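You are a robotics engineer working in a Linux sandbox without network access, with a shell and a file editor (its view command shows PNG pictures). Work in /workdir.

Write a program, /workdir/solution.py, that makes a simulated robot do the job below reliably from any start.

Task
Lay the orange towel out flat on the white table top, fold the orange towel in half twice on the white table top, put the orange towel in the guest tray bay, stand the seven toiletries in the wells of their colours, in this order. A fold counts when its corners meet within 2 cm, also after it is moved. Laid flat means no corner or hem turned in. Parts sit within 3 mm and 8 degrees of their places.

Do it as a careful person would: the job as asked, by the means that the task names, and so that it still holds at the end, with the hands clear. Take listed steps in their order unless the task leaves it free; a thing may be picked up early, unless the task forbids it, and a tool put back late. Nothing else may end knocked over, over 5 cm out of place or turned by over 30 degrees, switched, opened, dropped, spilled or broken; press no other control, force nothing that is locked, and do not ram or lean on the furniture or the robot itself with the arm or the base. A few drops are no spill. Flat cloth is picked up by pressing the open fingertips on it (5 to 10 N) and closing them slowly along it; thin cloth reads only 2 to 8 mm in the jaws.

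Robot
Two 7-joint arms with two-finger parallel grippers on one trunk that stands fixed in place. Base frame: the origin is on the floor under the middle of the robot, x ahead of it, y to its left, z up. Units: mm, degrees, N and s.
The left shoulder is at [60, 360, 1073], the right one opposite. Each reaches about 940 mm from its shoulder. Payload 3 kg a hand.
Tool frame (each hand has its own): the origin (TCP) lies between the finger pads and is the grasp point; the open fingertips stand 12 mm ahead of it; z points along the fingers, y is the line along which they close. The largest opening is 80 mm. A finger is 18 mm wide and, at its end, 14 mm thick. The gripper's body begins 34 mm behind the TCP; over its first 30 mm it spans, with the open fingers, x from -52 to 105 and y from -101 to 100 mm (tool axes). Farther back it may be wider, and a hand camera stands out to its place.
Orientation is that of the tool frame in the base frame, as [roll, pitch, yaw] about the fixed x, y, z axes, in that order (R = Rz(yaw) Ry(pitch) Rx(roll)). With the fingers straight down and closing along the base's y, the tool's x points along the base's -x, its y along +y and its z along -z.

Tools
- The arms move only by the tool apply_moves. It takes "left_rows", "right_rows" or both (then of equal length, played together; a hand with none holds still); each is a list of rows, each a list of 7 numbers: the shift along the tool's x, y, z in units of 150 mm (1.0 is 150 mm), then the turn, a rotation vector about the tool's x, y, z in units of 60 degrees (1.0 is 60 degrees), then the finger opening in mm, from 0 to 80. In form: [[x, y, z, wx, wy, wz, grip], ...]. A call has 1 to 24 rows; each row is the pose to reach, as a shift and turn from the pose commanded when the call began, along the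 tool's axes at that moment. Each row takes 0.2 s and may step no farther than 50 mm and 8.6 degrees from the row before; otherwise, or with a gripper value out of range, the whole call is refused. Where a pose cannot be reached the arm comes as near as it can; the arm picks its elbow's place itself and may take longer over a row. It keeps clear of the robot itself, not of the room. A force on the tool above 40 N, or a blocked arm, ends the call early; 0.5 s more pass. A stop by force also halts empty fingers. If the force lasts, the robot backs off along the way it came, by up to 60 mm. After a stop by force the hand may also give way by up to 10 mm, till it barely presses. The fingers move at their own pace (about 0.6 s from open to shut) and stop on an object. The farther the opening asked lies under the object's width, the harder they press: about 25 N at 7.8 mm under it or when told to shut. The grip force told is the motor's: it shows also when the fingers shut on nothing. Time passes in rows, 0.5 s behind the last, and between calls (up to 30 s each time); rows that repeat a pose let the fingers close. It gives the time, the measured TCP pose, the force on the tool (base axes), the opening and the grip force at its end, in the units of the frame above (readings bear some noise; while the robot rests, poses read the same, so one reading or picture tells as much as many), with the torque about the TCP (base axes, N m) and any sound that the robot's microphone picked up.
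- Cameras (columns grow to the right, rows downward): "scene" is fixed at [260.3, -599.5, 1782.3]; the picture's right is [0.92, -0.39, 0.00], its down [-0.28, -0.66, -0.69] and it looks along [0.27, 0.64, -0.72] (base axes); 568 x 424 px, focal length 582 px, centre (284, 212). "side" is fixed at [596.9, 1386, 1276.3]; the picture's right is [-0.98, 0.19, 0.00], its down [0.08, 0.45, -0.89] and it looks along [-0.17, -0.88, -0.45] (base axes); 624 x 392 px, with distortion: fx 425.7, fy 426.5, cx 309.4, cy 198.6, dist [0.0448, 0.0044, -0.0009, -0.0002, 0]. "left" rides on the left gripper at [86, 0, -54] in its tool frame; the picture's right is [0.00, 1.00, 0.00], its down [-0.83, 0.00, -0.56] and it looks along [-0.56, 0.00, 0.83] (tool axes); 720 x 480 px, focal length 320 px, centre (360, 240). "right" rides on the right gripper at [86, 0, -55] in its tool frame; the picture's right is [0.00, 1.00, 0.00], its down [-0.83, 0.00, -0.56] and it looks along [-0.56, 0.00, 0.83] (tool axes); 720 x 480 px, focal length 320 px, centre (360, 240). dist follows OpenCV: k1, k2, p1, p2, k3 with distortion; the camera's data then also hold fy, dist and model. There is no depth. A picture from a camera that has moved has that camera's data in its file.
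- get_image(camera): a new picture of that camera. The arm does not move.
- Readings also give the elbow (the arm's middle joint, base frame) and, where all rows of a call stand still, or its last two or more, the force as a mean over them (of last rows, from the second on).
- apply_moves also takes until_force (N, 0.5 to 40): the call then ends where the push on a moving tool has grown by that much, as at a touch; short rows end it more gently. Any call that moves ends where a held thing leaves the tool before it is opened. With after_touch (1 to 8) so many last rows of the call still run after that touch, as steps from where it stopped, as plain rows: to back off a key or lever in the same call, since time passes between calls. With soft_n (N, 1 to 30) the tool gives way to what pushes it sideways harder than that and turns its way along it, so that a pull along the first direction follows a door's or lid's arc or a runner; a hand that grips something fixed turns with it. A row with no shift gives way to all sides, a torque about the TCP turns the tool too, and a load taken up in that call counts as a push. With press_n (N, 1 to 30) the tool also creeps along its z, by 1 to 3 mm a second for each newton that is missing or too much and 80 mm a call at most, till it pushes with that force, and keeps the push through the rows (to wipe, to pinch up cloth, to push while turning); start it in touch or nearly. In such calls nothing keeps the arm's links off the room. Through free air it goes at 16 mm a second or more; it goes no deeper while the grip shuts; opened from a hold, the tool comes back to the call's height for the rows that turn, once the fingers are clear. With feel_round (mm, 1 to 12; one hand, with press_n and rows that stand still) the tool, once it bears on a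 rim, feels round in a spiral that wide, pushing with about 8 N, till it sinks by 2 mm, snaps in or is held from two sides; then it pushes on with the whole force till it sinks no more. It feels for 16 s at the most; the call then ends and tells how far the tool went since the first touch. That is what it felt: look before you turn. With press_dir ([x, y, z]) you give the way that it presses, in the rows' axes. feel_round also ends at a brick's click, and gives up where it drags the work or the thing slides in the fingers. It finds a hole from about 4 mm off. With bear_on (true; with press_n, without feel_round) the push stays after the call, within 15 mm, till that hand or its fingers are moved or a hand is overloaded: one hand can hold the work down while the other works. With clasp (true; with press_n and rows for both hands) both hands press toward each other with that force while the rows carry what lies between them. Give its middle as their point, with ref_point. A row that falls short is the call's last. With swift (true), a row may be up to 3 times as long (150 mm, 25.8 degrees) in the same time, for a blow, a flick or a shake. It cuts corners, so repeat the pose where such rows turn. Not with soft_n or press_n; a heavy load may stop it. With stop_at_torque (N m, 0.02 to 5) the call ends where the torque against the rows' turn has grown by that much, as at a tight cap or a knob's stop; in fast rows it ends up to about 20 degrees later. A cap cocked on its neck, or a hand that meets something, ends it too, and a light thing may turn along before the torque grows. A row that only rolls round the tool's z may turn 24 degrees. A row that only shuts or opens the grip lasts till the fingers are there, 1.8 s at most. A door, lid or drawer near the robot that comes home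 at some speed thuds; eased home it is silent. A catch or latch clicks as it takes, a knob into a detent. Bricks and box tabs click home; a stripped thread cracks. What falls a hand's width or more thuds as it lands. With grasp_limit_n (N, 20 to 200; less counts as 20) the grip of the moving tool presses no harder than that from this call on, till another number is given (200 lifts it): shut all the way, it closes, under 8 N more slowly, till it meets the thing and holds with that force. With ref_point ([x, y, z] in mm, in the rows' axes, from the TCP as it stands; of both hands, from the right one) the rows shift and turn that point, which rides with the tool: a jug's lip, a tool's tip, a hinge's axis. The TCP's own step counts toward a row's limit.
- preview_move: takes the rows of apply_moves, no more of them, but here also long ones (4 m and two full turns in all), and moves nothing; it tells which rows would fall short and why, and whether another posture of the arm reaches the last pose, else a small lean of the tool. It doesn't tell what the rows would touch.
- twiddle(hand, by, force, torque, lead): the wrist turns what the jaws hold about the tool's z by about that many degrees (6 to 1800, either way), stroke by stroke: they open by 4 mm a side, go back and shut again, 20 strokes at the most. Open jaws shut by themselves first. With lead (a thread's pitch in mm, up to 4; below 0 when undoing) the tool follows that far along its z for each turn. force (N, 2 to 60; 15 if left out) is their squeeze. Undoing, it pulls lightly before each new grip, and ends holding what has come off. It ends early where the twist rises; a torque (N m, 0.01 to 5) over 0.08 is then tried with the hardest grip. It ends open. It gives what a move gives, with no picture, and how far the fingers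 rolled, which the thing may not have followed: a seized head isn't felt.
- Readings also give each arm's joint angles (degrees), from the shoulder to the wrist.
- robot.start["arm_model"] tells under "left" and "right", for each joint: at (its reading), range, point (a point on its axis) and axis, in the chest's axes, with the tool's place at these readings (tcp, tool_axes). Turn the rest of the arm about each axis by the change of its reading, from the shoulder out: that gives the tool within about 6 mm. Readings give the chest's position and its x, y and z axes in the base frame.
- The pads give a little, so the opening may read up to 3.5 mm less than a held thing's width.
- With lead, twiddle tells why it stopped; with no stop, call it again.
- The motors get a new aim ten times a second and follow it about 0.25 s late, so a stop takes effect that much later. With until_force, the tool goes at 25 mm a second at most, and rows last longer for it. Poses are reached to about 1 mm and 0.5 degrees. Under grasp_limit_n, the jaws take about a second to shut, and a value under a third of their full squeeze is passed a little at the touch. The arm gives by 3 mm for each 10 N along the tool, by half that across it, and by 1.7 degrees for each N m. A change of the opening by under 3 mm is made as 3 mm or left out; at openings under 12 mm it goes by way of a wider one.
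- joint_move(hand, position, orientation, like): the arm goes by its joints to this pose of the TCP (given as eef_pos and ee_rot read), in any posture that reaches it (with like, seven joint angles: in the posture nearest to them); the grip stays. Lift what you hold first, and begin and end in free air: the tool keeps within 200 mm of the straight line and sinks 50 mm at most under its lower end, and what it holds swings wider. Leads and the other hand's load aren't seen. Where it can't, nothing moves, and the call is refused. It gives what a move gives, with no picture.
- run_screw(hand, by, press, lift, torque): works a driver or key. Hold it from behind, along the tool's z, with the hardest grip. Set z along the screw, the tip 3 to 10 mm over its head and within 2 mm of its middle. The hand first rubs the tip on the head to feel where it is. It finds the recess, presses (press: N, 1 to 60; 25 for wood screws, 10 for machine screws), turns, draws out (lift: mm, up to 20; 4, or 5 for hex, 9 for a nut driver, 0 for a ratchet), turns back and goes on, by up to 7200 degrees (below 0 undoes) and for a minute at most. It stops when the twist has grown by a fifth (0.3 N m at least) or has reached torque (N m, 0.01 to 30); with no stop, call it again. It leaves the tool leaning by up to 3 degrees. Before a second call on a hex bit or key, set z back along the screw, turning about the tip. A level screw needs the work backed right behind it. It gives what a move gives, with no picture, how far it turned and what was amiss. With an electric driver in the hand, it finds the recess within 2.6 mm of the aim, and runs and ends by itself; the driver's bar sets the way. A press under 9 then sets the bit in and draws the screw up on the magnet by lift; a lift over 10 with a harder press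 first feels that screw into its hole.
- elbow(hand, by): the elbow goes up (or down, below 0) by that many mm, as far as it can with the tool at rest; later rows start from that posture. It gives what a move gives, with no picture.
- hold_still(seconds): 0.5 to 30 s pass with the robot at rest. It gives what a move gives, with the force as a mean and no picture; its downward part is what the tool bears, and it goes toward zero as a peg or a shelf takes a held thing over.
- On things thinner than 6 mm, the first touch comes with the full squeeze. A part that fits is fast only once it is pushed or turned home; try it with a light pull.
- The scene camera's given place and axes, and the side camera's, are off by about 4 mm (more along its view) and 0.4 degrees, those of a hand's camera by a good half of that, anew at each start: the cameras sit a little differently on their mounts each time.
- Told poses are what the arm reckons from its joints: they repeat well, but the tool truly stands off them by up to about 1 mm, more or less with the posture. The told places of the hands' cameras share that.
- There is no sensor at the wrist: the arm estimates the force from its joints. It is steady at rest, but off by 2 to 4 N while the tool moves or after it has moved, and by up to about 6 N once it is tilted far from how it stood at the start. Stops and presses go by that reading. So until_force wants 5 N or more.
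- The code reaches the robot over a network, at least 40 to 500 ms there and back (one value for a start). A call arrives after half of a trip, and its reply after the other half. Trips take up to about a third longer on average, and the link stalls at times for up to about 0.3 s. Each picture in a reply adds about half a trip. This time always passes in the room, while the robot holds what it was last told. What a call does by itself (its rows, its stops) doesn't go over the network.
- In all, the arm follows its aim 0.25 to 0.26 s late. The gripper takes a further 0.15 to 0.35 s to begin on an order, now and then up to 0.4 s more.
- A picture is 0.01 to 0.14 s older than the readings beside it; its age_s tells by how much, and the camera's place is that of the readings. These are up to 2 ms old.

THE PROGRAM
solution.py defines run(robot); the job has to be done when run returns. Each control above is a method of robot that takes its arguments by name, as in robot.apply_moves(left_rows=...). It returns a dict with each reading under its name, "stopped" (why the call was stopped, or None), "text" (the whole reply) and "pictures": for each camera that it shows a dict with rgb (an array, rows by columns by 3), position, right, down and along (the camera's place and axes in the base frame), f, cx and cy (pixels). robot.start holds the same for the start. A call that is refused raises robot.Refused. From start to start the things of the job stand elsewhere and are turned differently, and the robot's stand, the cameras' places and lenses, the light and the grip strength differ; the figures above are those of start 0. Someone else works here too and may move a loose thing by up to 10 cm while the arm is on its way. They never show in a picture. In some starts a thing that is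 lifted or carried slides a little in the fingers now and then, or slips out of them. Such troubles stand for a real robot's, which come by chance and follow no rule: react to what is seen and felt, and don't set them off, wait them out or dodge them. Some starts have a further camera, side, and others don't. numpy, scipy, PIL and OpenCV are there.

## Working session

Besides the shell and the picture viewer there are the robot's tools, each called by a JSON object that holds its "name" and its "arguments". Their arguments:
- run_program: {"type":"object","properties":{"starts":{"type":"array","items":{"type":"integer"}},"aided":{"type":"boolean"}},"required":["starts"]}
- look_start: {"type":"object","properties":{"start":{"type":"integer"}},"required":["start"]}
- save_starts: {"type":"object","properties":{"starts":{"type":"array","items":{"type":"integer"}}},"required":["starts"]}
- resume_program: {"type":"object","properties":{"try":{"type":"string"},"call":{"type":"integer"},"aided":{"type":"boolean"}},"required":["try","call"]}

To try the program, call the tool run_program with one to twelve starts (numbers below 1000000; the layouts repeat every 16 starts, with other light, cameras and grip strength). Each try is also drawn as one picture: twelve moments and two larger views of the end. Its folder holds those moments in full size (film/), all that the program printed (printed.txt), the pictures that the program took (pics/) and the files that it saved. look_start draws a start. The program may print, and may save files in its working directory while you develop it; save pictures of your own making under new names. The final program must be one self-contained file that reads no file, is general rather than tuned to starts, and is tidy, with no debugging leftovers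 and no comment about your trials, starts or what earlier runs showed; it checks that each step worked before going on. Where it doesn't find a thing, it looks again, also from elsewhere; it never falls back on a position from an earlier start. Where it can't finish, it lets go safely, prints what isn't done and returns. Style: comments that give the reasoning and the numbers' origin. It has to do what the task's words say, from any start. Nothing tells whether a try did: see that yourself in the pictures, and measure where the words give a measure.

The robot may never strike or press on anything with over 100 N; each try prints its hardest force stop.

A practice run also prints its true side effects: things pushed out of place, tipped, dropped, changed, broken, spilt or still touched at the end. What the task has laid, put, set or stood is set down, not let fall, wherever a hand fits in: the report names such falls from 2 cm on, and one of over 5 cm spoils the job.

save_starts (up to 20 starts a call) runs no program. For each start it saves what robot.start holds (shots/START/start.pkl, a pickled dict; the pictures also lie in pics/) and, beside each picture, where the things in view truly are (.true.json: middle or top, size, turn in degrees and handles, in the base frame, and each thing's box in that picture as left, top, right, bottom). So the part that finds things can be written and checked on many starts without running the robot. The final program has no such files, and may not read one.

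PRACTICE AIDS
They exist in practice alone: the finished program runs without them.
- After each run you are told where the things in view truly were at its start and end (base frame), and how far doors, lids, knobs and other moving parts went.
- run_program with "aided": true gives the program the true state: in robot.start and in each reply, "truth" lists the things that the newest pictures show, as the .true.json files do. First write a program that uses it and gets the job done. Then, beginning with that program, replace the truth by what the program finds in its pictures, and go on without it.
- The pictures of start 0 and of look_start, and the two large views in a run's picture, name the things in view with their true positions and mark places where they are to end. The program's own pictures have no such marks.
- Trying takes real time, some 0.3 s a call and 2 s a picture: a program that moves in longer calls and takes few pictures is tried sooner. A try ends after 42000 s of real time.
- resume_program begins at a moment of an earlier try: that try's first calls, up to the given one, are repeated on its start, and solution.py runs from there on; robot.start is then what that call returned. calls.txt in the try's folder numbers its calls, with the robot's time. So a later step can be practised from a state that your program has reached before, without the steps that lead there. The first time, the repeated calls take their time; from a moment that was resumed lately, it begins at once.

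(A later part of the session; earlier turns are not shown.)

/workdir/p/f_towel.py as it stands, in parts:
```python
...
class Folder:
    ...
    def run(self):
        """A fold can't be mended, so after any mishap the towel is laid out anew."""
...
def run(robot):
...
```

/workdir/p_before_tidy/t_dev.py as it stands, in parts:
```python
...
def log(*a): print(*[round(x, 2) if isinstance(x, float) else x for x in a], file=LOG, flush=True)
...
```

{"name": "run_program", "arguments": {"starts": [176,192,208,177,180,183,186,191], "aided": true}}

```text
start 176: the program ran to its end; ended at 1095 s after 462 calls; force stops 0; side effects: none; picture: runs/085_start176/film.png
truly, at the start (base frame, mm): orange towel middle [484.0, 465.0, 763.0], its own corners [[431.0, 429.0, 743.0], [515.0, 356.0, 743.0], [553.0, 605.0, 744.0], [407.0, 439.0, 764.0]], 25% lying open; white table top top [565.0, 340.0, 740.0], turned -90.0 degrees; guest tray bay top [440.0, 82.0, 746.0], turned -90.0 degrees; green shampoo miniature middle [745.0, 290.0, 782.0], turned -40.0 degrees; yellow conditioner miniature middle [667.0, 104.0, 782.0], turned -113.0 degrees; blue shower gel miniature middle [776.0, 357.0, 777.0], turned -121.0 degrees; pink body lotion miniature middle [739.0, -56.0, 777.0], turned 66.0 degrees; purple bath foam miniature middle [757.0, 182.0, 785.0], turned 69.0 degrees; white hand wash miniature middle [750.0, 7.0, 779.0], turned 64.0 degrees; red face cream pot middle [652.0, -20.0, 765.0], turned -83.0 degrees; bamboo guest tray middle [440.0, 50.0, 753.0], turned -90.0 degrees; hand towel middle [832.0, 294.0, 965.0], its own corners [[837.0, 154.0, 828.0], [844.0, 434.0, 835.0], [824.0, 426.0, 853.0], [824.0, 156.0, 859.0]], 8%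 lying open
truly, at the end (base frame, mm): orange towel middle [448.0, 79.0, 760.0], its own corners [[560.0, 153.0, 774.0], [559.0, 151.0, 761.0], [563.0, 143.0, 756.0], [561.0, 148.0, 749.0]], 25% lying open; white table top top [565.0, 340.0, 740.0], turned -90.0 degrees; guest tray bay top [440.0, 82.0, 746.0], turned -90.0 degrees; green shampoo miniature middle [575.0, -68.0, 788.0], turned 0.0 degrees; yellow conditioner miniature middle [530.0, -68.0, 788.0], turned -114.0 degrees; blue shower gel miniature middle [484.0, -67.0, 783.0], turned -161.0 degrees; pink body lotion miniature middle [440.0, -67.0, 783.0], turned -25.0 degrees; purple bath foam miniature middle [394.0, -67.0, 790.0], turned 19.0 degrees; white hand wash miniature middle [350.0, -68.0, 785.0], turned 104.0 degrees; red face cream pot middle [304.0, -68.0, 771.0], turned -83.0 degrees
Starting the towel over, since the corners have come apart.

start 192: the program ran to its end; ended at 1225 s after 513 calls; force stops 0; side effects: none; picture: runs/085_start192/film.png
truly, at the start (base frame, mm): orange towel middle [484.0, 465.0, 763.0], its own corners [[431.0, 429.0, 743.0], [515.0, 356.0, 743.0], [553.0, 605.0, 744.0], [407.0, 439.0, 764.0]], 25% lying open; white table top top [565.0, 340.0, 740.0], turned -90.0 degrees; guest tray bay top [440.0, 82.0, 746.0], turned -90.0 degrees; green shampoo miniature middle [745.0, 290.0, 782.0], turned -40.0 degrees; yellow conditioner miniature middle [667.0, 104.0, 782.0], turned -113.0 degrees; blue shower gel miniature middle [776.0, 357.0, 777.0], turned -121.0 degrees; pink body lotion miniature middle [739.0, -56.0, 777.0], turned 66.0 degrees; purple bath foam miniature middle [757.0, 182.0, 785.0], turned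 69.0 degrees; white hand wash miniature middle [750.0, 7.0, 779.0], turned 64.0 degrees; red face cream pot middle [652.0, -20.0, 765.0], turned -83.0 degrees; bamboo guest tray middle [440.0, 50.0, 753.0], turned -90.0 degrees; hand towel middle [832.0, 294.0, 965.0], its own corners [[837.0, 154.0, 828.0], [844.0, 434.0, 835.0], [824.0, 426.0, 853.0], [824.0, 156.0, 859.0]], 8% lying open
truly, at the end (base frame, mm): orange towel middle [437.0, 88.0, 761.0], its own corners [[551.0, 162.0, 773.0], [551.0, 161.0, 759.0], [550.0, 162.0, 753.0], [538.0, 170.0, 749.0]], 26% lying open; white table top top [565.0, 340.0, 740.0], turned -90.0 degrees; guest tray bay top [440.0, 82.0, 746.0], turned -90.0 degrees; green shampoo miniature middle [576.0, -68.0, 788.0], turned 99.0 degrees; yellow conditioner miniature middle [529.0, -68.0, 788.0], turned 10.0 degrees; blue shower gel miniature middle [485.0, -68.0, 783.0], turned -80.0 degrees; pink body lotion miniature middle [440.0, -67.0, 783.0], turned -14.0 degrees; purple bath foam miniature middle [394.0, -69.0, 790.0], turned 99.0 degrees; white hand wash miniature middle [350.0, -68.0, 785.0], turned 24.0 degrees; red face cream pot middle [305.0, -68.0, 771.0], turned -83.0 degrees
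Starting the towel over, since a bottle slipped in the fingers.
Starting the towel over, since the corners have come apart.

start 208: the program ran to its end; ended at 1395 s after 518 calls; force stops 0; side effects: none; picture: runs/085_start208/film.png
truly, at the start (base frame, mm): orange towel middle [484.0, 465.0, 763.0], its own corners [[431.0, 429.0, 743.0], [515.0, 356.0, 743.0], [553.0, 605.0, 744.0], [407.0, 439.0, 764.0]], 25% lying open; white table top top [565.0, 340.0, 740.0], turned -90.0 degrees; guest tray bay top [440.0, 82.0, 746.0], turned -90.0 degrees; green shampoo miniature middle [745.0, 290.0, 782.0], turned -40.0 degrees; yellow conditioner miniature middle [667.0, 104.0, 782.0], turned -113.0 degrees; blue shower gel miniature middle [776.0, 357.0, 777.0], turned -121.0 degrees; pink body lotion miniature middle [739.0, -56.0, 777.0], turned 66.0 degrees; purple bath foam miniature middle [757.0, 182.0, 785.0], turned 69.0 degrees; white hand wash miniature middle [750.0, 7.0, 779.0], turned 64.0 degrees; red face cream pot middle [652.0, -20.0, 765.0], turned -83.0 degrees
truly, at the end (base frame, mm): orange towel middle [444.0, 90.0, 760.0], its own corners [[560.0, 155.0, 758.0], [559.0, 152.0, 769.0], [548.0, 153.0, 749.0], [562.0, 153.0, 752.0]], 25% lying open; white table top top [565.0, 340.0, 740.0], turned -90.0 degrees; guest tray bay top [440.0, 81.0, 746.0], turned -90.0 degrees; green shampoo miniature middle [574.0, -69.0, 788.0], turned 0.0 degrees; yellow conditioner miniature middle [530.0, -69.0, 788.0], turned -113.0 degrees; blue shower gel miniature middle [484.0, -68.0, 783.0], turned -160.0 degrees; pink body lotion miniature middle [440.0, -69.0, 783.0], turned -14.0 degrees; purple bath foam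 miniature middle [394.0, -69.0, 790.0], turned 20.0 degrees; white hand wash miniature middle [349.0, -68.0, 785.0], turned 104.0 degrees; red face cream pot middle [305.0, -69.0, 771.0], turned -82.0 degrees
Starting the towel over, since a layer slipped from the fingers.

start 177: the program ran to its end; ended at 510 s after 232 calls; force stops 0; side effects: none; picture: runs/085_start177/film.png
truly, at the start (base frame, mm): orange towel middle [577.0, 56.0, 762.0], its own corners [[526.0, 19.0, 743.0], [615.0, -50.0, 744.0], [628.0, 205.0, 744.0], [507.0, 12.0, 760.0]], 25% lying open; white table top top [665.0, -60.0, 740.0], turned -90.0 degrees; guest tray bay top [540.0, -318.0, 746.0], turned -90.0 degrees; green shampoo miniature middle [824.0, -285.0, 782.0], turned -127.0 degrees; yellow conditioner miniature middle [835.0, -74.0, 782.0], turned 84.0 degrees; blue shower gel miniature middle [728.0, -165.0, 777.0], turned 76.0 degrees; pink body lotion miniature middle [848.0, -455.0, 777.0], turned 170.0 degrees; purple bath foam miniature middle [841.0, -349.0, 785.0], turned -29.0 degrees; white hand wash miniature middle [888.0, -296.0, 779.0], turned -32.0 degrees; red face cream pot middle [749.0, -223.0, 765.0], turned 104.0 degrees; bamboo guest tray middle [540.0, -350.0, 753.0], turned -90.0 degrees; hand towel middle [932.0, -106.0, 965.0], its own corners [[937.0, -246.0, 828.0], [944.0, 34.0, 835.0], [924.0, 26.0, 853.0], [924.0, -244.0, 859.0]], 8% lying open
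truly, at the end (base frame, mm): orange towel middle [543.0, -316.0, 761.0], its own corners [[653.0, -242.0, 753.0], [640.0, -234.0, 749.0], [655.0, -239.0, 770.0], [654.0, -236.0, 759.0]], 25% lying open; white table top top [665.0, -60.0, 740.0], turned -90.0 degrees; guest tray bay top [540.0, -318.0, 746.0], turned -90.0 degrees; green shampoo miniature middle [675.0, -468.0, 788.0], turned -68.0 degrees; yellow conditioner miniature middle [630.0, -468.0, 788.0], turned 123.0 degrees; blue shower gel miniature middle [585.0, -468.0, 783.0], turned 106.0 degrees; pink body lotion miniature middle [540.0, -468.0, 783.0], turned 140.0 degrees; purple bath foam miniature middle [494.0, -468.0, 790.0], turned 11.0 degrees; white hand wash miniature middle [450.0, -468.0, 785.0], turned -82.0 degrees; red face cream pot middle [405.0, -468.0, 771.0], turned 104.0 degrees; folded pyjama top middle [587.0, 693.0, 771.0], turned -89.0 degrees; folded pyjama top middle [590.0, 697.0, 750.0], turned -91.0 degrees

start 180: the program ran to its end; ended at 735 s after 350 calls; force stops 0; side effects: none; picture: runs/085_start180/film.png
truly, at the start (base frame, mm): orange towel middle [546.0, 115.0, 761.0], its own corners [[492.0, 69.0, 743.0], [594.0, 17.0, 743.0], [601.0, 267.0, 744.0], [427.0, 85.0, 743.0]], 27% lying open; white table top top [615.0, -10.0, 740.0], turned -90.0 degrees; guest tray bay top [490.0, -268.0, 746.0], turned -90.0 degrees; green shampoo miniature middle [695.0, -14.0, 782.0], turned -179.0 degrees; yellow conditioner miniature middle [671.0, -111.0, 782.0], turned 55.0 degrees; blue shower gel miniature middle [787.0, -310.0, 777.0], turned 160.0 degrees; pink body lotion miniature middle [589.0, -523.0, 777.0], turned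 6.0 degrees; purple bath foam miniature middle [720.0, 46.0, 785.0], turned 2.0 degrees; white hand wash miniature middle [787.0, 59.0, 779.0], turned -153.0 degrees; red face cream pot middle [775.0, -203.0, 765.0], turned -80.0 degrees; hand towel middle [882.0, -56.0, 965.0], its own corners [[887.0, -196.0, 828.0], [894.0, 85.0, 835.0], [874.0, 77.0, 853.0], [874.0, -194.0, 859.0]], 8% lying open; bamboo guest tray middle [490.0, -300.0, 753.0], turned -90.0 degrees
truly, at the end (base frame, mm): orange towel middle [496.0, -267.0, 759.0], its own corners [[609.0, -198.0, 755.0], [606.0, -188.0, 749.0], [609.0, -190.0, 770.0], [609.0, -192.0, 761.0]], 26% lying open; white table top top [615.0, -10.0, 740.0], turned -90.0 degrees; guest tray bay top [490.0, -268.0, 746.0], turned -90.0 degrees; green shampoo miniature middle [626.0, -418.0, 788.0], turned 161.0 degrees; yellow conditioner miniature middle [580.0, -418.0, 788.0], turned 15.0 degrees; blue shower gel miniature middle [536.0, -418.0, 783.0], turned 160.0 degrees; pink body lotion miniature middle [490.0, -417.0, 783.0], turned 6.0 degrees; purple bath foam miniature middle [445.0, -417.0, 790.0], turned 161.0 degrees; white hand wash miniature middle [400.0, -417.0, 785.0], turned -3.0 degrees; red face cream pot middle [354.0, -417.0, 771.0], turned -50.0 degrees; folded pyjama top middle [537.0, 743.0, 771.0], turned -89.0 degrees; folded pyjama top middle [540.0, 748.0, 750.0], turned -91.0 degrees

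start 183: the program ran to its end; ended at 570 s after 252 calls; force stops 0; side effects: none; picture: runs/085_start183/film.png
truly, at the start (base frame, mm): orange towel middle [614.0, 132.0, 762.0], its own corners [[567.0, 91.0, 743.0], [654.0, 28.0, 746.0], [674.0, 274.0, 744.0], [499.0, 113.0, 747.0]], 25% lying open; white table top top [665.0, 40.0, 740.0], turned -90.0 degrees; guest tray bay top [540.0, -218.0, 746.0], turned -90.0 degrees; green shampoo miniature middle [776.0, -479.0, 782.0], turned 21.0 degrees; yellow conditioner miniature middle [830.0, -80.0, 782.0], turned -157.0 degrees; blue shower gel miniature middle [708.0, -464.0, 777.0], turned -96.0 degrees; pink body lotion miniature middle [887.0, -230.0, 777.0], turned -93.0 degrees; purple bath foam miniature middle [627.0, -34.0, 785.0], turned -129.0 degrees; white hand wash miniature middle [833.0, -169.0, 779.0], turned 66.0 degrees; red face cream pot middle [844.0, -293.0, 765.0], turned 17.0 degrees; bamboo guest tray middle [540.0, -250.0, 753.0], turned -90.0 degrees; hand towel middle [932.0, -5.0, 965.0], its own corners [[937.0, -146.0, 828.0], [944.0, 135.0, 835.0], [924.0, 127.0, 853.0], [924.0, -144.0, 859.0]], 8% lying open
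truly, at the end (base frame, mm): orange towel middle [539.0, -216.0, 760.0], its own corners [[660.0, -150.0, 755.0], [657.0, -154.0, 749.0], [655.0, -146.0, 769.0], [656.0, -147.0, 761.0]], 26% lying open; white table top top [665.0, 40.0, 740.0], turned -90.0 degrees; guest tray bay top [540.0, -218.0, 746.0], turned -90.0 degrees; green shampoo miniature middle [675.0, -368.0, 788.0], turned 21.0 degrees; yellow conditioner miniature middle [630.0, -368.0, 788.0], turned -116.0 degrees; blue shower gel miniature middle [586.0, -368.0, 783.0], turned -76.0 degrees; pink body lotion miniature middle [540.0, -367.0, 783.0], turned 10.0 degrees; purple bath foam miniature middle [494.0, -367.0, 790.0], turned -89.0 degrees; white hand wash miniature middle [450.0, -367.0, 785.0], turned -4.0 degrees; red face cream pot middle [404.0, -368.0, 771.0], turned 57.0 degrees; folded pyjama top middle [587.0, 793.0, 771.0], turned -89.0 degrees; folded pyjama top middle [590.0, 798.0, 750.0], turned -91.0 degrees

start 186: the program ran to its end; ended at 528 s after 240 calls; force stops 0; side effects: none; picture: runs/085_start186/film.png
truly, at the start (base frame, mm): orange towel middle [689.0, 71.0, 762.0], its own corners [[625.0, 48.0, 743.0], [682.0, -41.0, 744.0], [805.0, 195.0, 744.0], [581.0, 98.0, 763.0]], 27% lying open; white table top top [715.0, -60.0, 740.0], turned -90.0 degrees; guest tray bay top [590.0, -318.0, 746.0], turned -90.0 degrees; green shampoo miniature middle [793.0, -366.0, 782.0], turned -135.0 degrees; yellow conditioner miniature middle [883.0, -309.0, 782.0], turned 124.0 degrees; blue shower gel miniature middle [889.0, -125.0, 777.0], turned 74.0 degrees; pink body lotion miniature middle [838.0, -205.0, 777.0], turned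 -99.0 degrees; purple bath foam miniature middle [856.0, -439.0, 785.0], turned -33.0 degrees; white hand wash miniature middle [716.0, -174.0, 779.0], turned -153.0 degrees; red face cream pot middle [788.0, -57.0, 765.0], turned 176.0 degrees; bamboo guest tray middle [590.0, -350.0, 753.0], turned -90.0 degrees
truly, at the end (base frame, mm): orange towel middle [596.0, -308.0, 759.0], its own corners [[704.0, -233.0, 755.0], [704.0, -232.0, 749.0], [710.0, -236.0, 768.0], [708.0, -232.0, 760.0]], 26% lying open; white table top top [715.0, -60.0, 740.0], turned -90.0 degrees; guest tray bay top [590.0, -318.0, 746.0], turned -90.0 degrees; green shampoo miniature middle [725.0, -467.0, 788.0], turned -135.0 degrees; yellow conditioner miniature middle [680.0, -467.0, 788.0], turned 93.0 degrees; blue shower gel miniature middle [635.0, -468.0, 783.0], turned 65.0 degrees; pink body lotion miniature middle [590.0, -467.0, 783.0], turned -89.0 degrees; purple bath foam miniature middle [544.0, -469.0, 790.0], turned 27.0 degrees; white hand wash miniature middle [500.0, -468.0, 785.0], turned -153.0 degrees; red face cream pot middle [455.0, -467.0, 771.0], turned 175.0 degrees; folded pyjama top middle [637.0, 693.0, 771.0], turned -89.0 degrees; folded pyjama top middle [640.0, 698.0, 750.0], turned -91.0 degrees

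start 191: the program ran to its end; ended at 720 s after 287 calls; force stops 0; side effects: none; picture: runs/085_start191/film.png
truly, at the start (base frame, mm): orange towel middle [579.0, 184.0, 762.0], its own corners [[517.0, 164.0, 743.0], [573.0, 72.0, 743.0], [686.0, 301.0, 744.0], [466.0, 198.0, 757.0]], 27% lying open; white table top top [615.0, 90.0, 740.0], turned -90.0 degrees; guest tray bay top [490.0, -168.0, 746.0], turned -90.0 degrees; green shampoo miniature middle [721.0, 183.0, 782.0], turned -132.0 degrees; yellow conditioner miniature middle [785.0, -152.0, 782.0], turned -107.0 degrees; blue shower gel miniature middle [856.0, -142.0, 777.0], turned -179.0 degrees; pink body lotion miniature middle [711.0, -226.0, 777.0], turned 49.0 degrees; purple bath foam miniature middle [829.0, -368.0, 785.0], turned -43.0 degrees; white hand wash miniature middle [773.0, 50.0, 779.0], turned 143.0 degrees; red face cream pot middle [699.0, 54.0, 765.0], turned 82.0 degrees; bamboo guest tray middle [490.0, -200.0, 753.0], turned -90.0 degrees; hand towel middle [882.0, 44.0, 965.0], its own corners [[887.0, -96.0, 828.0], [894.0, 185.0, 835.0], [874.0, 177.0, 853.0], [874.0, -94.0, 859.0]], 8% lying open
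truly, at the end (base frame, mm): orange towel middle [492.0, -164.0, 761.0], its own corners [[600.0, -88.0, 752.0], [585.0, -78.0, 749.0], [603.0, -86.0, 774.0], [601.0, -82.0, 758.0]], 25% lying open; white table top top [615.0, 90.0, 740.0], turned -90.0 degrees; guest tray bay top [490.0, -168.0, 746.0], turned -90.0 degrees; green shampoo miniature middle [625.0, -318.0, 788.0], turned 37.0 degrees; yellow conditioner miniature middle [580.0, -317.0, 788.0], turned -107.0 degrees; blue shower gel miniature middle [536.0, -319.0, 783.0], turned -169.0 degrees; pink body lotion miniature middle [491.0, -318.0, 783.0], turned 49.0 degrees; purple bath foam miniature middle [444.0, -318.0, 790.0], turned -84.0 degrees; white hand wash miniature middle [400.0, -317.0, 785.0], turned 102.0 degrees; red face cream pot middle [356.0, -317.0, 771.0], turned 82.0 degrees; folded pyjama top middle [537.0, 843.0, 771.0], turned -89.0 degrees; folded pyjama top middle [540.0, 848.0, 750.0], turned -91.0 degrees
```

```bash
cd /workdir && python3 st.py 085; cat st.py; for s in 176 192 208 191 177; do echo == $s; grep "RESULT\|TROUBLE\|over rim" runs/085_start$s/log.txt | cut -c1-170; done
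```

```text
085/176 flat@109 f1@131 R(-2 +1) L(-5 -15) | fold2@147 (+1 -1)(+0 +1)(+5 -3) =6 | bay@164 (+8 +8)(+13 +8)(+9 +2) =15 gap 15.7 4.5
085/176 flat@287 f1@309 R(-1 +2) L(+1 -14) | fold2@325 (+3 -2)(+6 -7)(+9 -9) =13 | bay@343 (+2 +5)(-2 -3)(-1 -6) =11 gap 14.8 13.0
      / the corners have come apart / the kite shows no second corner / the kite shows no second corner
085/177 flat@74 f1@92 R(+0 -1) L(+3 -13) | fold2@108 (+1 +1)(+5 +2)(+2 +0) =5 | bay@125 (-8 +13)(-2 +14)(-5 +15) =16 gap 15.1 12.6
085/180 flat@103 f1@121 R(-8 +5) L(+5 -13) | fold2@137 (-2 -4)(+4 -3)(-1 -4) =6 | bay@155 (-10 +3)(-4 +3)(-2 +3) =10 gap 13.3 11.7
      / the red bottle did not go into its well
085/183 flat@37 f1@55 R(-3 +3) L(+1 -15) | fold2@71 (+2 -3)(+1 -7)(+1 -9) =9 | bay@89 (+4 +3)(+7 -1)(+8 -2) =8 gap 13.3 0.0
      / a bottle slipped in the fingers / a bottle slipped in the fingers
085/186 flat@68 f1@86 R(-2 +3) L(+7 -13) | fold2@102 (+1 -3)(+0 +0)(-7 -2) =8 | bay@121 (-1 +0)(+0 +4)(-4 +6) =7 gap 14.6 12.8
085/191 flat@92 f1@110 R(+2 -5) L(+3 -12) | fold2@126 (+4 +4)(+7 +4)(+3 +0) =8 | bay@144 (-10 +15)(-4 +16)(-8 +18) =20 gap 13.8 12.3
085/192 flat@119 f1@141 R(+0 -1) L(-1 -10) | fold2@157 (+1 +1)(+2 +0)(+2 -6) =7 | bay@174 (+15 +9)(+13 +7)(+15 +6) =17 gap 13.9 5.3
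085/192 flat@259 f1@281 R(-1 -2) L(-2 -14) | fold2@297 (+1 +3)(+0 +3)(+1 -4) =7 | bay@315 (+12 +8)(+13 +9)(+13 +8) =16 gap 14.2 12.2
      / a bottle slipped in the fingers / a bottle slipped in the fingers / the corners have come apart
085/208 flat@91 f1@113 R(+0 -3) L(+5 -11) | fold2@129 (+3 +3)(+4 +0)(-1 -4) =8 | bay@142 (+34 +3)(+34 +4)(+34 +4) =34 gap 13.6 4.4
085/208 flat@339 f1@361 R(+0 +1) L(+10 -12) | fold2@377 (+3 +0)(+5 -1)(-3 -4) =9 | bay@394 (+14 +0)(+12 -2)(+11 +1) =14 gap 14.0 12.8
      / a layer slipped from the fingers / the kite shows no second corner
import sys,re,glob,json,numpy as np
# st.py run... : corner offsets per stage, layers ordered L1..L4
for run in sys.argv[1:]:
  for d in sorted(glob.glob(f'runs/{run}_start*')):
   whole=open(d+'/log.txt').read()
   cuts=[m.start() for m in re.finditer(r'^RESULT flat',whole,re.M)] or [0]
   for a,b in zip(cuts,cuts[1:]+[len(whole)]):
    R={}; txt=whole[a:b]
    for m in re.finditer(r'^RESULT (\w+) (\d+) (\d+) (.*?) (\[\[.*\]\])',txt,re.M): R.setdefault(m[1],(np.array(json.loads(m[5]),float),m[2],m[3]))
    o=d[5:].replace('_start','/')+' '
    if 'flat' in R: o+=f"flat@{R['flat'][1]} "
    if 'fold1' in R:
        K=R['fold1'][0]; i=np.argsort(K[:,1]); r=sorted(i[:2],key=lambda j:K[j,2]); l=sorted(i[2:],key=lambda j:K[j,2])
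        if 'flat' in R:
            F=R['flat'][0]; r=sorted(r,key=lambda j:-F[j,0]); l=sorted(l,key=lambda j:-F[j,0])
        L=[r[0],r[1],l[1],l[0]]
        f=lambda v:'(%+d %+d)'%tuple(v)
        o+=f"f1@{R['fold1'][1]} R{f((K[L[1]]-K[L[0]])[:2])} L{f((K[L[2]]-K[L[3]])[:2])}"
        for tag in ('fold2','bay','drag','fail'):
            if tag in R:
                K=R[tag][0][L]; D=(K-K[0])[1:,:2]; sp=np.linalg.norm(K[:,None,:2]-K[None,:,:2],axis=-1).max()
                D=np.c_[D[:,1],D[:,0]] if K[0,1]<R['fold1'][0][:,1].min()-100 else np.c_[D[:,0],-D[:,1]]
                o+=f" | {tag}@{R[tag][1]} {''.join(map(f,D)) } ={sp:.0f}"
    g=re.findall(r'gap (1?\d\.\d) ',txt[txt.find('RESULT fold2'):]) if 'bay' in R else []
    print(re.sub(r'@\d+','',o) if len(sys.argv)>2 else o, 'gap',*(g[:1]+g[-1:]))
   print('     ', *[t[:60] for t in re.findall(r'(?:Trouble:|TROUBLE) (.*)',whole)], sep=' / ') if re.search('Trouble:|TROUBLE',whole) else 0
== 176
RESULT flat 109 0 0.98 [[253, 256, 743], [544, 238, 745], [562, 714, 743], [272, 717, 751]]
RESULT fold1 131 0 [2, 16] [[522, 241, 758], [524, 240, 746], [533, 715, 743], [528, 700, 750]]
RESULT fold2 147 0 6 [[524, 240, 751], [523, 239, 745], [528, 242, 769], [523, 238, 762]]
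   over rim [-35.7 -21.5] width 154.12 apart 18.86 notch 0
RESULT bay 164 0 15 [[553, 150, 755], [545, 158, 750], [554, 156, 770], [558, 150, 760]]
TROUBLE the corners have come apart
TROUBLE the kite shows no second corner
TROUBLE the kite shows no second corner
RESULT flat 287 0 0.97 [[573, 708, 743], [286, 720, 746], [275, 243, 743], [568, 246, 744]]
RESULT fold1 309 0 [2, 14] [[549, 718, 743], [550, 704, 755], [549, 242, 761], [550, 240, 745]]
RESULT fold2 325 0 13 [[558, 246, 769], [555, 244, 759], [552, 239, 752], [549, 237, 744]]
   over rim [-25.1 -19.1] width 150.02 apart 6.82 notch 0
RESULT bay 343 0 11 [[560, 154, 774], [559, 151, 761], [563, 143, 756], [561, 148, 749]]
== 192
TROUBLE a bottle slipped in the fingers
TROUBLE a bottle slipped in the fingers
RESULT flat 119 0 0.98 [[561, 708, 743], [269, 711, 743], [267, 246, 743], [560, 235, 752]]
RESULT fold1 141 0 [1, 10] [[532, 704, 743], [531, 694, 761], [538, 231, 757], [538, 232, 748]]
RESULT fold2 157 0 7 [[540, 233, 768], [540, 227, 755], [539, 226, 749], [538, 227, 743]]
   over rim [-32.4 -18.9] width 152.94 apart 19.69 notch 0
RESULT bay 174 0 17 [[553, 166, 772], [551, 165, 759], [553, 163, 753], [538, 172, 750]]
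TROUBLE the corners have come apart
RESULT flat 259 0 0.99 [[560, 732, 743], [269, 735, 743], [265, 266, 744], [560, 254, 745]]
RESULT fold1 281 0 [2, 14] [[535, 732, 743], [533, 718, 761], [535, 253, 756], [536, 255, 745]]
RESULT fold2 297 0 7 [[536, 256, 770], [535, 249, 754], [536, 249, 749], [535, 252, 743]]
   over rim [-36.2 -14.6] width 155.1 apart 14.99 notch 0
RESULT bay 315 0 16 [[551, 162, 773], [551, 161, 759], [550, 162, 753], [538, 170, 749]]
== 208
RESULT flat 91 0 0.99 [[256, 248, 743], [547, 233, 744], [563, 710, 745], [268, 713, 743]]
RESULT fold1 113 0 [3, 12] [[523, 232, 758], [523, 235, 745], [542, 709, 743], [547, 698, 754]]
RESULT fold2 129 0 8 [[524, 226, 750], [521, 229, 744], [520, 233, 766], [525, 229, 756]]
RESULT bay 142 0 34 [[549, 160, 756], [546, 126, 749], [550, 160, 773], [550, 160, 762]]
TROUBLE a layer slipped from the fingers
TROUBLE the kite shows no second corner
RESULT flat 339 0 0.99 [[271, 708, 748], [564, 704, 747], [551, 226, 747], [260, 244, 743]]
RESULT fold1 361 0 [1, 16] [[547, 690, 752], [537, 702, 745], [530, 227, 745], [530, 228, 759]]
RESULT fold2 377 0 9 [[535, 225, 756], [527, 228, 764], [530, 224, 743], [533, 224, 750]]
   over rim [-33.2 -11.3] width 149.92 apart 15.77 notch 0
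RESULT bay 394 0 14 [[560, 155, 758], [559, 152, 769], [548, 153, 749], [562, 153, 752]]
== 191
RESULT flat 92 0 0.99 [[332, 153, 744], [627, 147, 744], [630, 623, 743], [335, 626, 743]]
RESULT fold1 110 0 [5, 12] [[604, 144, 758], [602, 149, 743], [605, 623, 743], [608, 611, 758]]
RESULT fold2 126 0 8 [[606, 144, 749], [602, 148, 743], [605, 148, 768], [609, 144, 754]]
   over rim [-35.2 -18.9] width 147.87 apart 16.38 notch 0
RESULT bay 144 0 20 [[600, -88, 752], [585, -78, 749], [603, -86, 774], [601, -82, 758]]
== 177
RESULT flat 74 0 0.98 [[395, -15, 743], [691, -26, 744], [691, 453, 743], [396, 450, 743]]
RESULT fold1 92 0 [1, 13] [[666, -26, 756], [666, -25, 743], [663, 450, 743], [666, 437, 759]]
RESULT fold2 108 0 5 [[667, -28, 749], [666, -27, 743], [668, -27, 767], [671, -29, 754]]
   over rim [-33.1 -21.1] width 148.58 apart 16.83 notch 0
RESULT bay 125 0 16 [[653, -242, 753], [640, -234, 749], [655, -239, 770], [654, -236, 759]]
```

```bash
cd /workdir && python3 st.py 083 084 085 | python3 -c "
import sys,re,numpy as np
R=[]
for l in sys.stdin:
    m=re.search(r'^(\S+).*fold2@\d+ (\S+ \S+ \S+ \S+) =(\d+) \| bay@\d+ (\S+ \S+ \S+ \S+) =(\d+) gap (\S+) (\S+)',l)
    if not m: continue
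    a,b=(np.array(re.findall(r'[+-]\d+',m[k]),float).reshape(3,2) for k in (2,4))
    d=b.mean(0)-a.mean(0); e=(b[2]-b[0])-(a[2]-a[0])
    R.append([*a.mean(0),*b.mean(0),*d,*e,int(m[3]),int(m[5])]); print(m[1],np.round(R[-1]).astype(int),m[6],m[7])
R=np.array(R); ok=R[:,-1]<26; np.set_printoptions(precision=1,suppress=True); print(R[ok].mean(0),R[ok].std(0),sep='\n')
"; cat ct.py; cat ct2.py
```

```text
import sys,re,glob,json,numpy as np
# ct.py run/start[/attempt] : the corners (L1..L4) relative to the right TCP through the carry, as (out, left, up)
for a in sys.argv[1:]:
    r,s,*k=a.split('/'); txt=open(f'runs/{r}_start{s}/log.txt').read()
    m=list(re.finditer(r'^RESULT fold2 (\d+) .*? (\[\[.*?\]\])\n.*?^RESULT (bay|fail) \d+ 0 (\d+)',txt,re.M|re.S))[int(k[0]) if k else 0]
    order=np.argsort(np.array(json.loads(m[2]))[:,2]); print(a,'from',m[1],'=',m[4]); last=None
    for g in re.finditer(r'^\[(\d+)\] apply.* R \[(.*?)\] \[(.*?)\] F \[(.*?)\] gap (\S+).*\n +TRUTH (\[\[.*?\]\])',m[0],re.M):
        p=np.array(g[2].split(),float); yaw=np.radians(float(g[3].split()[2])); K=np.array(json.loads(g[6]),float)[order]
        out=np.array([-np.sin(yaw),np.cos(yaw)]); out*=1 if (out[0]>.7 or out[1]<-.7) else -1
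        F=np.array([[*out,0],[-out[1],out[0],0],[0,0,1]]); Q=((K-p)@F.T).round().astype(int)
        print(' ',g[1],'z',round(p[2]-740),'gap',g[5].rjust(4),*['(%+3d %+3d %+3d)'%tuple(q) for q in Q])
import sys,re,glob,json,numpy as np
rows=[]
for d in sorted(sum((glob.glob(f'runs/{r}_start*') for r in sys.argv[1:]),[])):
  txt=open(d+'/log.txt').read(); sol=open(d+'/solution.py').read()
  P=re.findall(r'^P = dict\((.*)\)',sol,re.M)
  for m in re.finditer(r'^RESULT fold2 (\d+) .*? (\[\[.*?\]\])\n.*?^RESULT (bay|fail) \d+ 0 (\d+) (\[\[.*?\]\])',txt,re.M|re.S):
    A=np.array(json.loads(m[2]),float); order=np.argsort(A[:,2]); A=A[order]; B=np.array(json.loads(m[5]),float)[order]; S=[]
    for g in re.finditer(r'^\[(\d+)\] apply.* R \[(.*?)\] \[(.*?)\] F \[(.*?)\] gap (\S+).*\n +TRUTH (\[\[.*?\]\])',m[0],re.M):
        p=np.array(g[2].split(),float); yaw=np.radians(float(g[3].split()[2])); K=np.array(json.loads(g[6]),float)[order]
        out=np.array([-np.sin(yaw),np.cos(yaw)]); out*=1 if (out[0]>.7 or out[1]<-.7) else -1
        F=np.array([[*out,0],[-out[1],out[0],0],[0,0,1]]); S.append((float(g[5]),p[2],((K-p)@F.T)))
    pre=[s for s in S if s[0]>55 and s[1]<775]; held=[s for s in S if s[0]<18]
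    if not pre or not held: continue
    short=(B[1:,0]-B[0,0]).mean()+(A[1:,1]-A[0,1]).mean()
    rows.append((short,d[5:].replace('_start','/'),'pre L1 (%+3.0f %+3.0f)'%tuple(pre[0][2][0][:2]),'L2 (%+3.0f %+3.0f)'%tuple(pre[0][2][1][:2]),'held',*['(%+3.0f %+3.0f %+3.0f)'%tuple(held[-1][2][k]) for k in (0,1,3)],held[0][0],held[-1][0],'='+m[4],P[-1].replace(' ','') [:52] if 'Folder.carry = carry' in sol else ''))
for r in sorted(rows): print('%+3.0f'%r[0],*r[1:])Traceback (most recent call last):
  File "<string>", line 10, in <module>
    R=np.array(R); ok=R[:,-1]<26; np.set_printoptions(precision=1,suppress=True); print(R[ok].mean(0),R[ok].std(0),sep='\n')
                      ~^^^^^^
IndexError: too many indices for array: array is 1-dimensional, but 2 were indexed
```

```bash
cd /workdir && cat > cs.py <<'E'
import sys,re,numpy as np,subprocess
R=[]
for l in sum((subprocess.run(['python3','st.py',r],capture_output=True,text=True).stdout.split('\n') for r in sys.argv[1:]),[]):
    m=re.search(r'^(\S+).*fold2@\d+ (\(.*?\)) =(\d+) \| bay@\d+ (\(.*?\)) =(\d+) gap (\S+) (\S+)',l)
    if not m: continue
    a,b=(np.array(re.findall(r'[+-]\d+',m[k]),float).reshape(3,2) for k in (2,4))
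    d=b.mean(0)-a.mean(0); e=(b[2]-b[0])-(a[2]-a[0])
    R.append([*a.mean(0),*b.mean(0),*d,*e,int(m[3]),int(m[5])]); print(m[1],np.round(R[-1]).astype(int),m[6],m[7])
R=np.array(R); ok=R[:,-1]<26; np.set_printoptions(precision=1,suppress=True); print(R[ok].mean(0),R[ok].std(0),sep='\n')
E
python3 cs.py 083 084 085; python3 ct2.py 083 084 085
```

```text
083/152 [ -4   1 -11  13  -7  12   0   6   8  21] 16.2 4.5
083/152 [ 0 -3 -6  6 -5  9  5  0  6 11] 15.0 12.6
083/153 [-1 -8  0 -8  1 -1 10 -3 21 27] 12.9 4.2
083/153 [ 3 -4 -1 -2 -3  2  7 -1 11 11] 12.9 0.0
083/154 [ 7 -1 10  3  3  5  9 -4 13 20] 15.7 0.0
083/155 [ 0 -1 -4  8 -4  8  3  1  5 11] 15.4 12.8
083/156 [ 0 -2 -3 -1 -2  1  7 -3 11 17] 12.9 11.4
083/157 [13 -9 13 -2  0  7  5  0 20 19] 12.6 11.5
083/158 [ -5  -2 -10  10  -4  12   3   0  10  15] 13.7 11.8
083/159 [ -1  -1 -15  23 -14  24  -2   6   6  30] 13.5 4.2
083/159 [ 6 -4  0  4 -6  8  5  1 14 15] 13.8 12.0
083/161 [ 0  0 -3  1 -3  1  6  0  9  9] 12.8 11.2
083/164 [ -6   0 -12  19  -6  18   3   7  11  26] 14.8 12.5
083/165 [ 2 -4 14 25 12 29  4  2  9 33] 10.6 4.2
083/165 [-1  2 -6  2 -5  0  4 -1 12 11] 12.2 11.0
083/166 [ -1   2 -10  12  -8  10   7   3   8  19] 14.6 3.7
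083/166 [ -7  -1 -17  21 -10  22   3  12  12  33] 14.6 4.7
083/166 [ -3  -2 -12   0  -9   1   1   3   8  16] 13.3 11.8
084/160 [-12   2   7  13  19  11  23  12  19  23] 15.5 4.5
 -1 083/153 pre L1 (+25 +38) L2 (+18 +38) held (+21 +30 -11) (+21 +30  +6) (-19 +38 +33) 12.9 11.6 =27 
 -0 083/165 pre L1 (+13 +46) L2 (+13 +49) held (+22 +36  -3) (+16 +42  +8) (-17 +36 +35) 12.2 11.0 =11 
 +0 084/163 pre L1 (+26 +48) L2 (+22 +47) held (+30 +29 -13) (+19 +32  +5) (-10 +42 +35) 15.9 12.5 =9 
 +1 083/156 pre L1 (+18 +42) L2 (+14 +45) held (+19 +34 -16) (+12 +39  +0) (-22 +32 +34) 12.9 11.4 =17 
 +1 083/161 pre L1 (+18 +46) L2 (+18 +50) held (+20 +38  -8) (+14 +46  +1) (-12 +37 +35) 12.8 11.2 =9 
 +1 083/166 pre L1 (+19 +52) L2 (+17 +52) held (+28 +40 -14) (+21 +47  +3) (-11 +41 +36) 13.3 11.8 =16 
 +5 083/154 pre L1 (+19 +34) L2 (+19 +39) held (+22 +18 -27) (+20 +28  -2) (-15 +33 +36) 15.7 12.1 =20 
 +5 084/167 pre L1 (+21 +52) L2 (+19 +54) held (+26 +41  -9) (+23 +47  -1) ( -1 +44 +36) 14.8 12.6 =7 
 +5 084/170 pre L1 (+19 +46) L2 (+20 +51) held (+25 +39 -17) (+26 +42  +1) ( -9 +40 +37) 13.3 11.9 =7 
 +5 085/186 pre L1 (+20 +52) L2 (+16 +52) held (+23 +44  -6) (+18 +50  +1) (-13 +41 +39) 14.6 12.8 =7 
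 +6 084/162 pre L1 (+23 +42) L2 (+19 +40) held (+28 +24  -9) (+15 +33  -4) (-13 +43 +32) 13.9 12.7 =12 
 +6 085/176 pre L1 (+22 +36) L2 (+20 +39) held (+24 +26  -7) (+24 +26  +1) ( -7 +50 +32) 14.8 13.0 =11 
 +6 084/171 pre L1 (+19 +39) L2 (+15 +52) held (+20 +31 -12) (+27 +38  +5) (-13 +38 +36) 12.2 11.2 =9 
 +6 084/173 pre L1 (+20 +33) L2 (+17 +37) held (+16 +28 -14) (+16 +30  +2) (-12 +40 +34) 13.3 11.5 =11 
 +6 085/183 pre L1 (+22 +43) L2 (+19 +45) held (+23 +36 -12) (+23 +38  +1) ( -8 +39 +36) 13.3 12.1 =8 
 +7 083/157 pre L1 (+23 +30) L2 (+11 +40) held (+17 +19  -5) (+22 +29  +1) (-20 +37 +33) 12.6 11.5 =19 
 +8 083/159 pre L1 (+22 +35) L2 (+22 +39) held (+18 +29 -13) (+17 +30  -1) ( -8 +38 +35) 13.8 12.0 =15 
 +9 084/170 pre L1 (+25 +46) L2 (+23 +48) held (+21 +40 -12) (+24 +43  -5) ( -5 +46 +36) 14.4 12.6 =8 
+10 083/166 pre L1 (+16 +49) L2 (+16 +51) held (+26 +43 -13) (+26 +38  +1) (-23 +36 +37) 14.6 12.1 =19 
+10 084/160 pre L1 (+16 +60) L2 (+19 +54) held (+27 +52 -11) (+33 +41  -9) ( -3 +32 +36) 15.0 12.5 =30 
+10 084/168 pre L1 (+21 +40) L2 (+18 +47) held (+19 +32 -13) (+23 +38  +2) (-22 +38 +33) 12.9 11.8 =9 
+10 084/174 pre L1 (+24 +46) L2 (+21 +48) held (+14 +41 -15) (+16 +42  -4) ( +1 +43 +33) 12.8 11.3 =10 
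+11 085/176 pre L1 (+18 +36) L2 (+17 +37) held (+18 +34 -14) (+16 +37  -0) ( -4 +40 +34) 15.7 13.1 =15 
+12 083/152 pre L1 (+19 +51) L2 (+18 +53) held (+25 +45 -14) (+20 +44  +4) (-11 +40 +37) 16.2 12.9 =21 
+12 083/158 pre L1 (+22 +54) L2 (+20 +53) held (+30 +40 -19) (+28 +41  -1) ( +7 +42 +35) 13.7 11.8 =15 
+12 085/192 pre L1 (+20 +43) L2 (+22 +44) held (+20 +36 -17) (+24 +32  -4) ( -1 +42 +35) 14.2 12.2 =16 
+13 085/177 pre L1 (+17 +43) L2 (+18 +44) held (+13 +40 -15) (+14 +42  -3) ( -0 +40 +36) 15.1 12.6 =16 
+13 084/175 pre L1 (+24 +37) L2 (+22 +39) held (+18 +30 -14) (+14 +34  -2) (-13 +38 +34) 16.0 13.0 =10 
+14 085/191 pre L1 (+16 +43) L2 (+20 +47) held (+11 +40 -14) (+14 +44  -3) ( -9 +39 +36) 13.8 12.3 =20 
+16 085/192 pre L1 (+21 +44) L2 (+23 +45) held (+16 +40 -14) (+21 +35  -2) ( -5 +44 +34) 13.9 12.2 =17 
+18 083/164 pre L1 (+19 +55) L2 (+18 +54) held (+25 +48 -15) (+24 +44  +0) ( -4 +42 +38) 14.8 12.5 =26 
+19 084/160 pre L1 (+13 +55) L2 (+22 +45) held (+16 +52 -16) (+18 +40  +2) (-25 +28 +34) 16.0 12.5 =32 
+22 083/166 pre L1 (+17 +55) L2 (+16 +52) held (+19 +52  -9) (+12 +47  +2) (-15 +37 +35) 14.6 12.4 =33 
+24 083/159 pre L1 (+20 +47) L2 (+21 +49) held (+24 +37 -18) (+26 +38  -3) ( -1 +39 +35) 13.5 12.2 =30 
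+26 084/162 pre L1 (+22 +45) L2 (+18 +48) held (+16 +32 -26) (+18 +42  -3) ( -6 +42 +34) 14.7 12.8 =50 
+29 083/165 pre L1 (+19 +45) L2 (+16 +49) held (+14 +34 -27) (+20 +43  -0) (-28 +29 +31) 10.6 9.5 =33 Traceback (most recent call last):
  File "/workdir/cs.py", line 6, in <module>
    a,b=(np.array(re.findall(r'[+-]\d+',m[k]),float).reshape(3,2) for k in (2,4))
    ^^^
  File "/workdir/cs.py", line 6, in <genexpr>
    a,b=(np.array(re.findall(r'[+-]\d+',m[k]),float).reshape(3,2) for k in (2,4))
         ~~~~~~~~~~~~~~~~~~~~~~~~~~~~~~~~~~~~~~~~~~~~~~~~~~~^^^^^
ValueError: cannot reshape array of size 12 into shape (3,2)
```

```bash
cd /workdir && python3 - <<'E'
import glob,re,json,numpy as np
R=[]
for d in sorted(glob.glob('runs/07[89]_*')+glob.glob('runs/08*_*')):
    try: t=open(d+'/log.txt').read()
    except: continue
    for m in re.finditer(r'over rim .*? width (\S+) apart (\S+)(?: notch (\S+))?\nRESULT bay \d+ 0 (\d+) (\[\[.*?\]\])',t):
        K=np.array(json.loads(m[5]),float); K=K[np.argsort(K[:,2])]
        R.append((int(m[4]),d[5:].replace('_start','/'),float(m[1]),float(m[2]),m[3],(K[1:,:2]-K[0,:2]).astype(int).tolist()))
for r in sorted(R): print(*r)
E
```

```text
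7 084/167 150.7 5.26 0 [[2, -2], [4, -5], [3, -6]]
7 084/170 151.98 12.21 0 [[4, 1], [7, 1], [1, 1]]
7 085/186 151.26 6.35 0 [[0, -1], [4, 0], [6, -4]]
8 084/170 153.04 18.12 0 [[7, -4], [4, 0], [3, 0]]
8 085/183 150.92 10.58 0 [[3, 4], [-1, 7], [-2, 8]]
9 084/163 150.62 8.03 0 [[-6, -4], [-7, 0], [-9, 1]]
9 084/168 154.78 9.08 0 [[7, -1], [7, -5], [4, -1]]
9 084/171 153.19 6.97 0 [[3, 1], [6, -5], [-3, -2]]
10 084/174 149.14 11.17 0 [[8, -6], [4, -2], [4, -3]]
10 084/175 152.05 12.21 0 [[10, -3], [6, 5], [7, 3]]
10 085/180 151.09 8.48 0 [[3, -10], [3, -4], [3, -2]]
11 084/172 147.0 14.5 0 [[10, -4], [9, 0], [8, -2]]
11 084/173 154.89 7.12 0 [[2, -1], [3, 4], [-1, 10]]
11 085/176 150.02 6.82 0 [[2, -5], [-2, 3], [-1, 6]]
12 084/162 148.65 7.03 0 [[1, -8], [-2, 4], [0, 1]]
14 085/208 149.92 15.77 0 [[14, 0], [12, 2], [11, -1]]
15 084/169 148.28 15.33 0 [[14, -5], [11, 1], [11, -2]]
15 085/176 154.12 18.86 0 [[8, -8], [13, -8], [9, -2]]
16 085/177 148.58 16.83 0 [[13, -8], [14, -2], [15, -5]]
16 085/192 155.1 14.99 0 [[12, -8], [13, -9], [13, -8]]
17 085/192 152.94 19.69 0 [[15, -9], [13, -7], [15, -6]]
20 085/191 147.87 16.38 0 [[15, -10], [16, -4], [18, -8]]
23 084/160 159.45 29.29 16.59 [[0, -4], [15, -17], [6, -17]]
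30 084/160 164.72 19.47 19.75 [[12, -18], [2, -19], [11, -28]]
32 084/160 163.49 14.84 26.83 [[19, -3], [28, -16], [23, -19]]
50 084/162 152.13 46.94 0 [[22, 40], [19, 46], [17, 46]]
```

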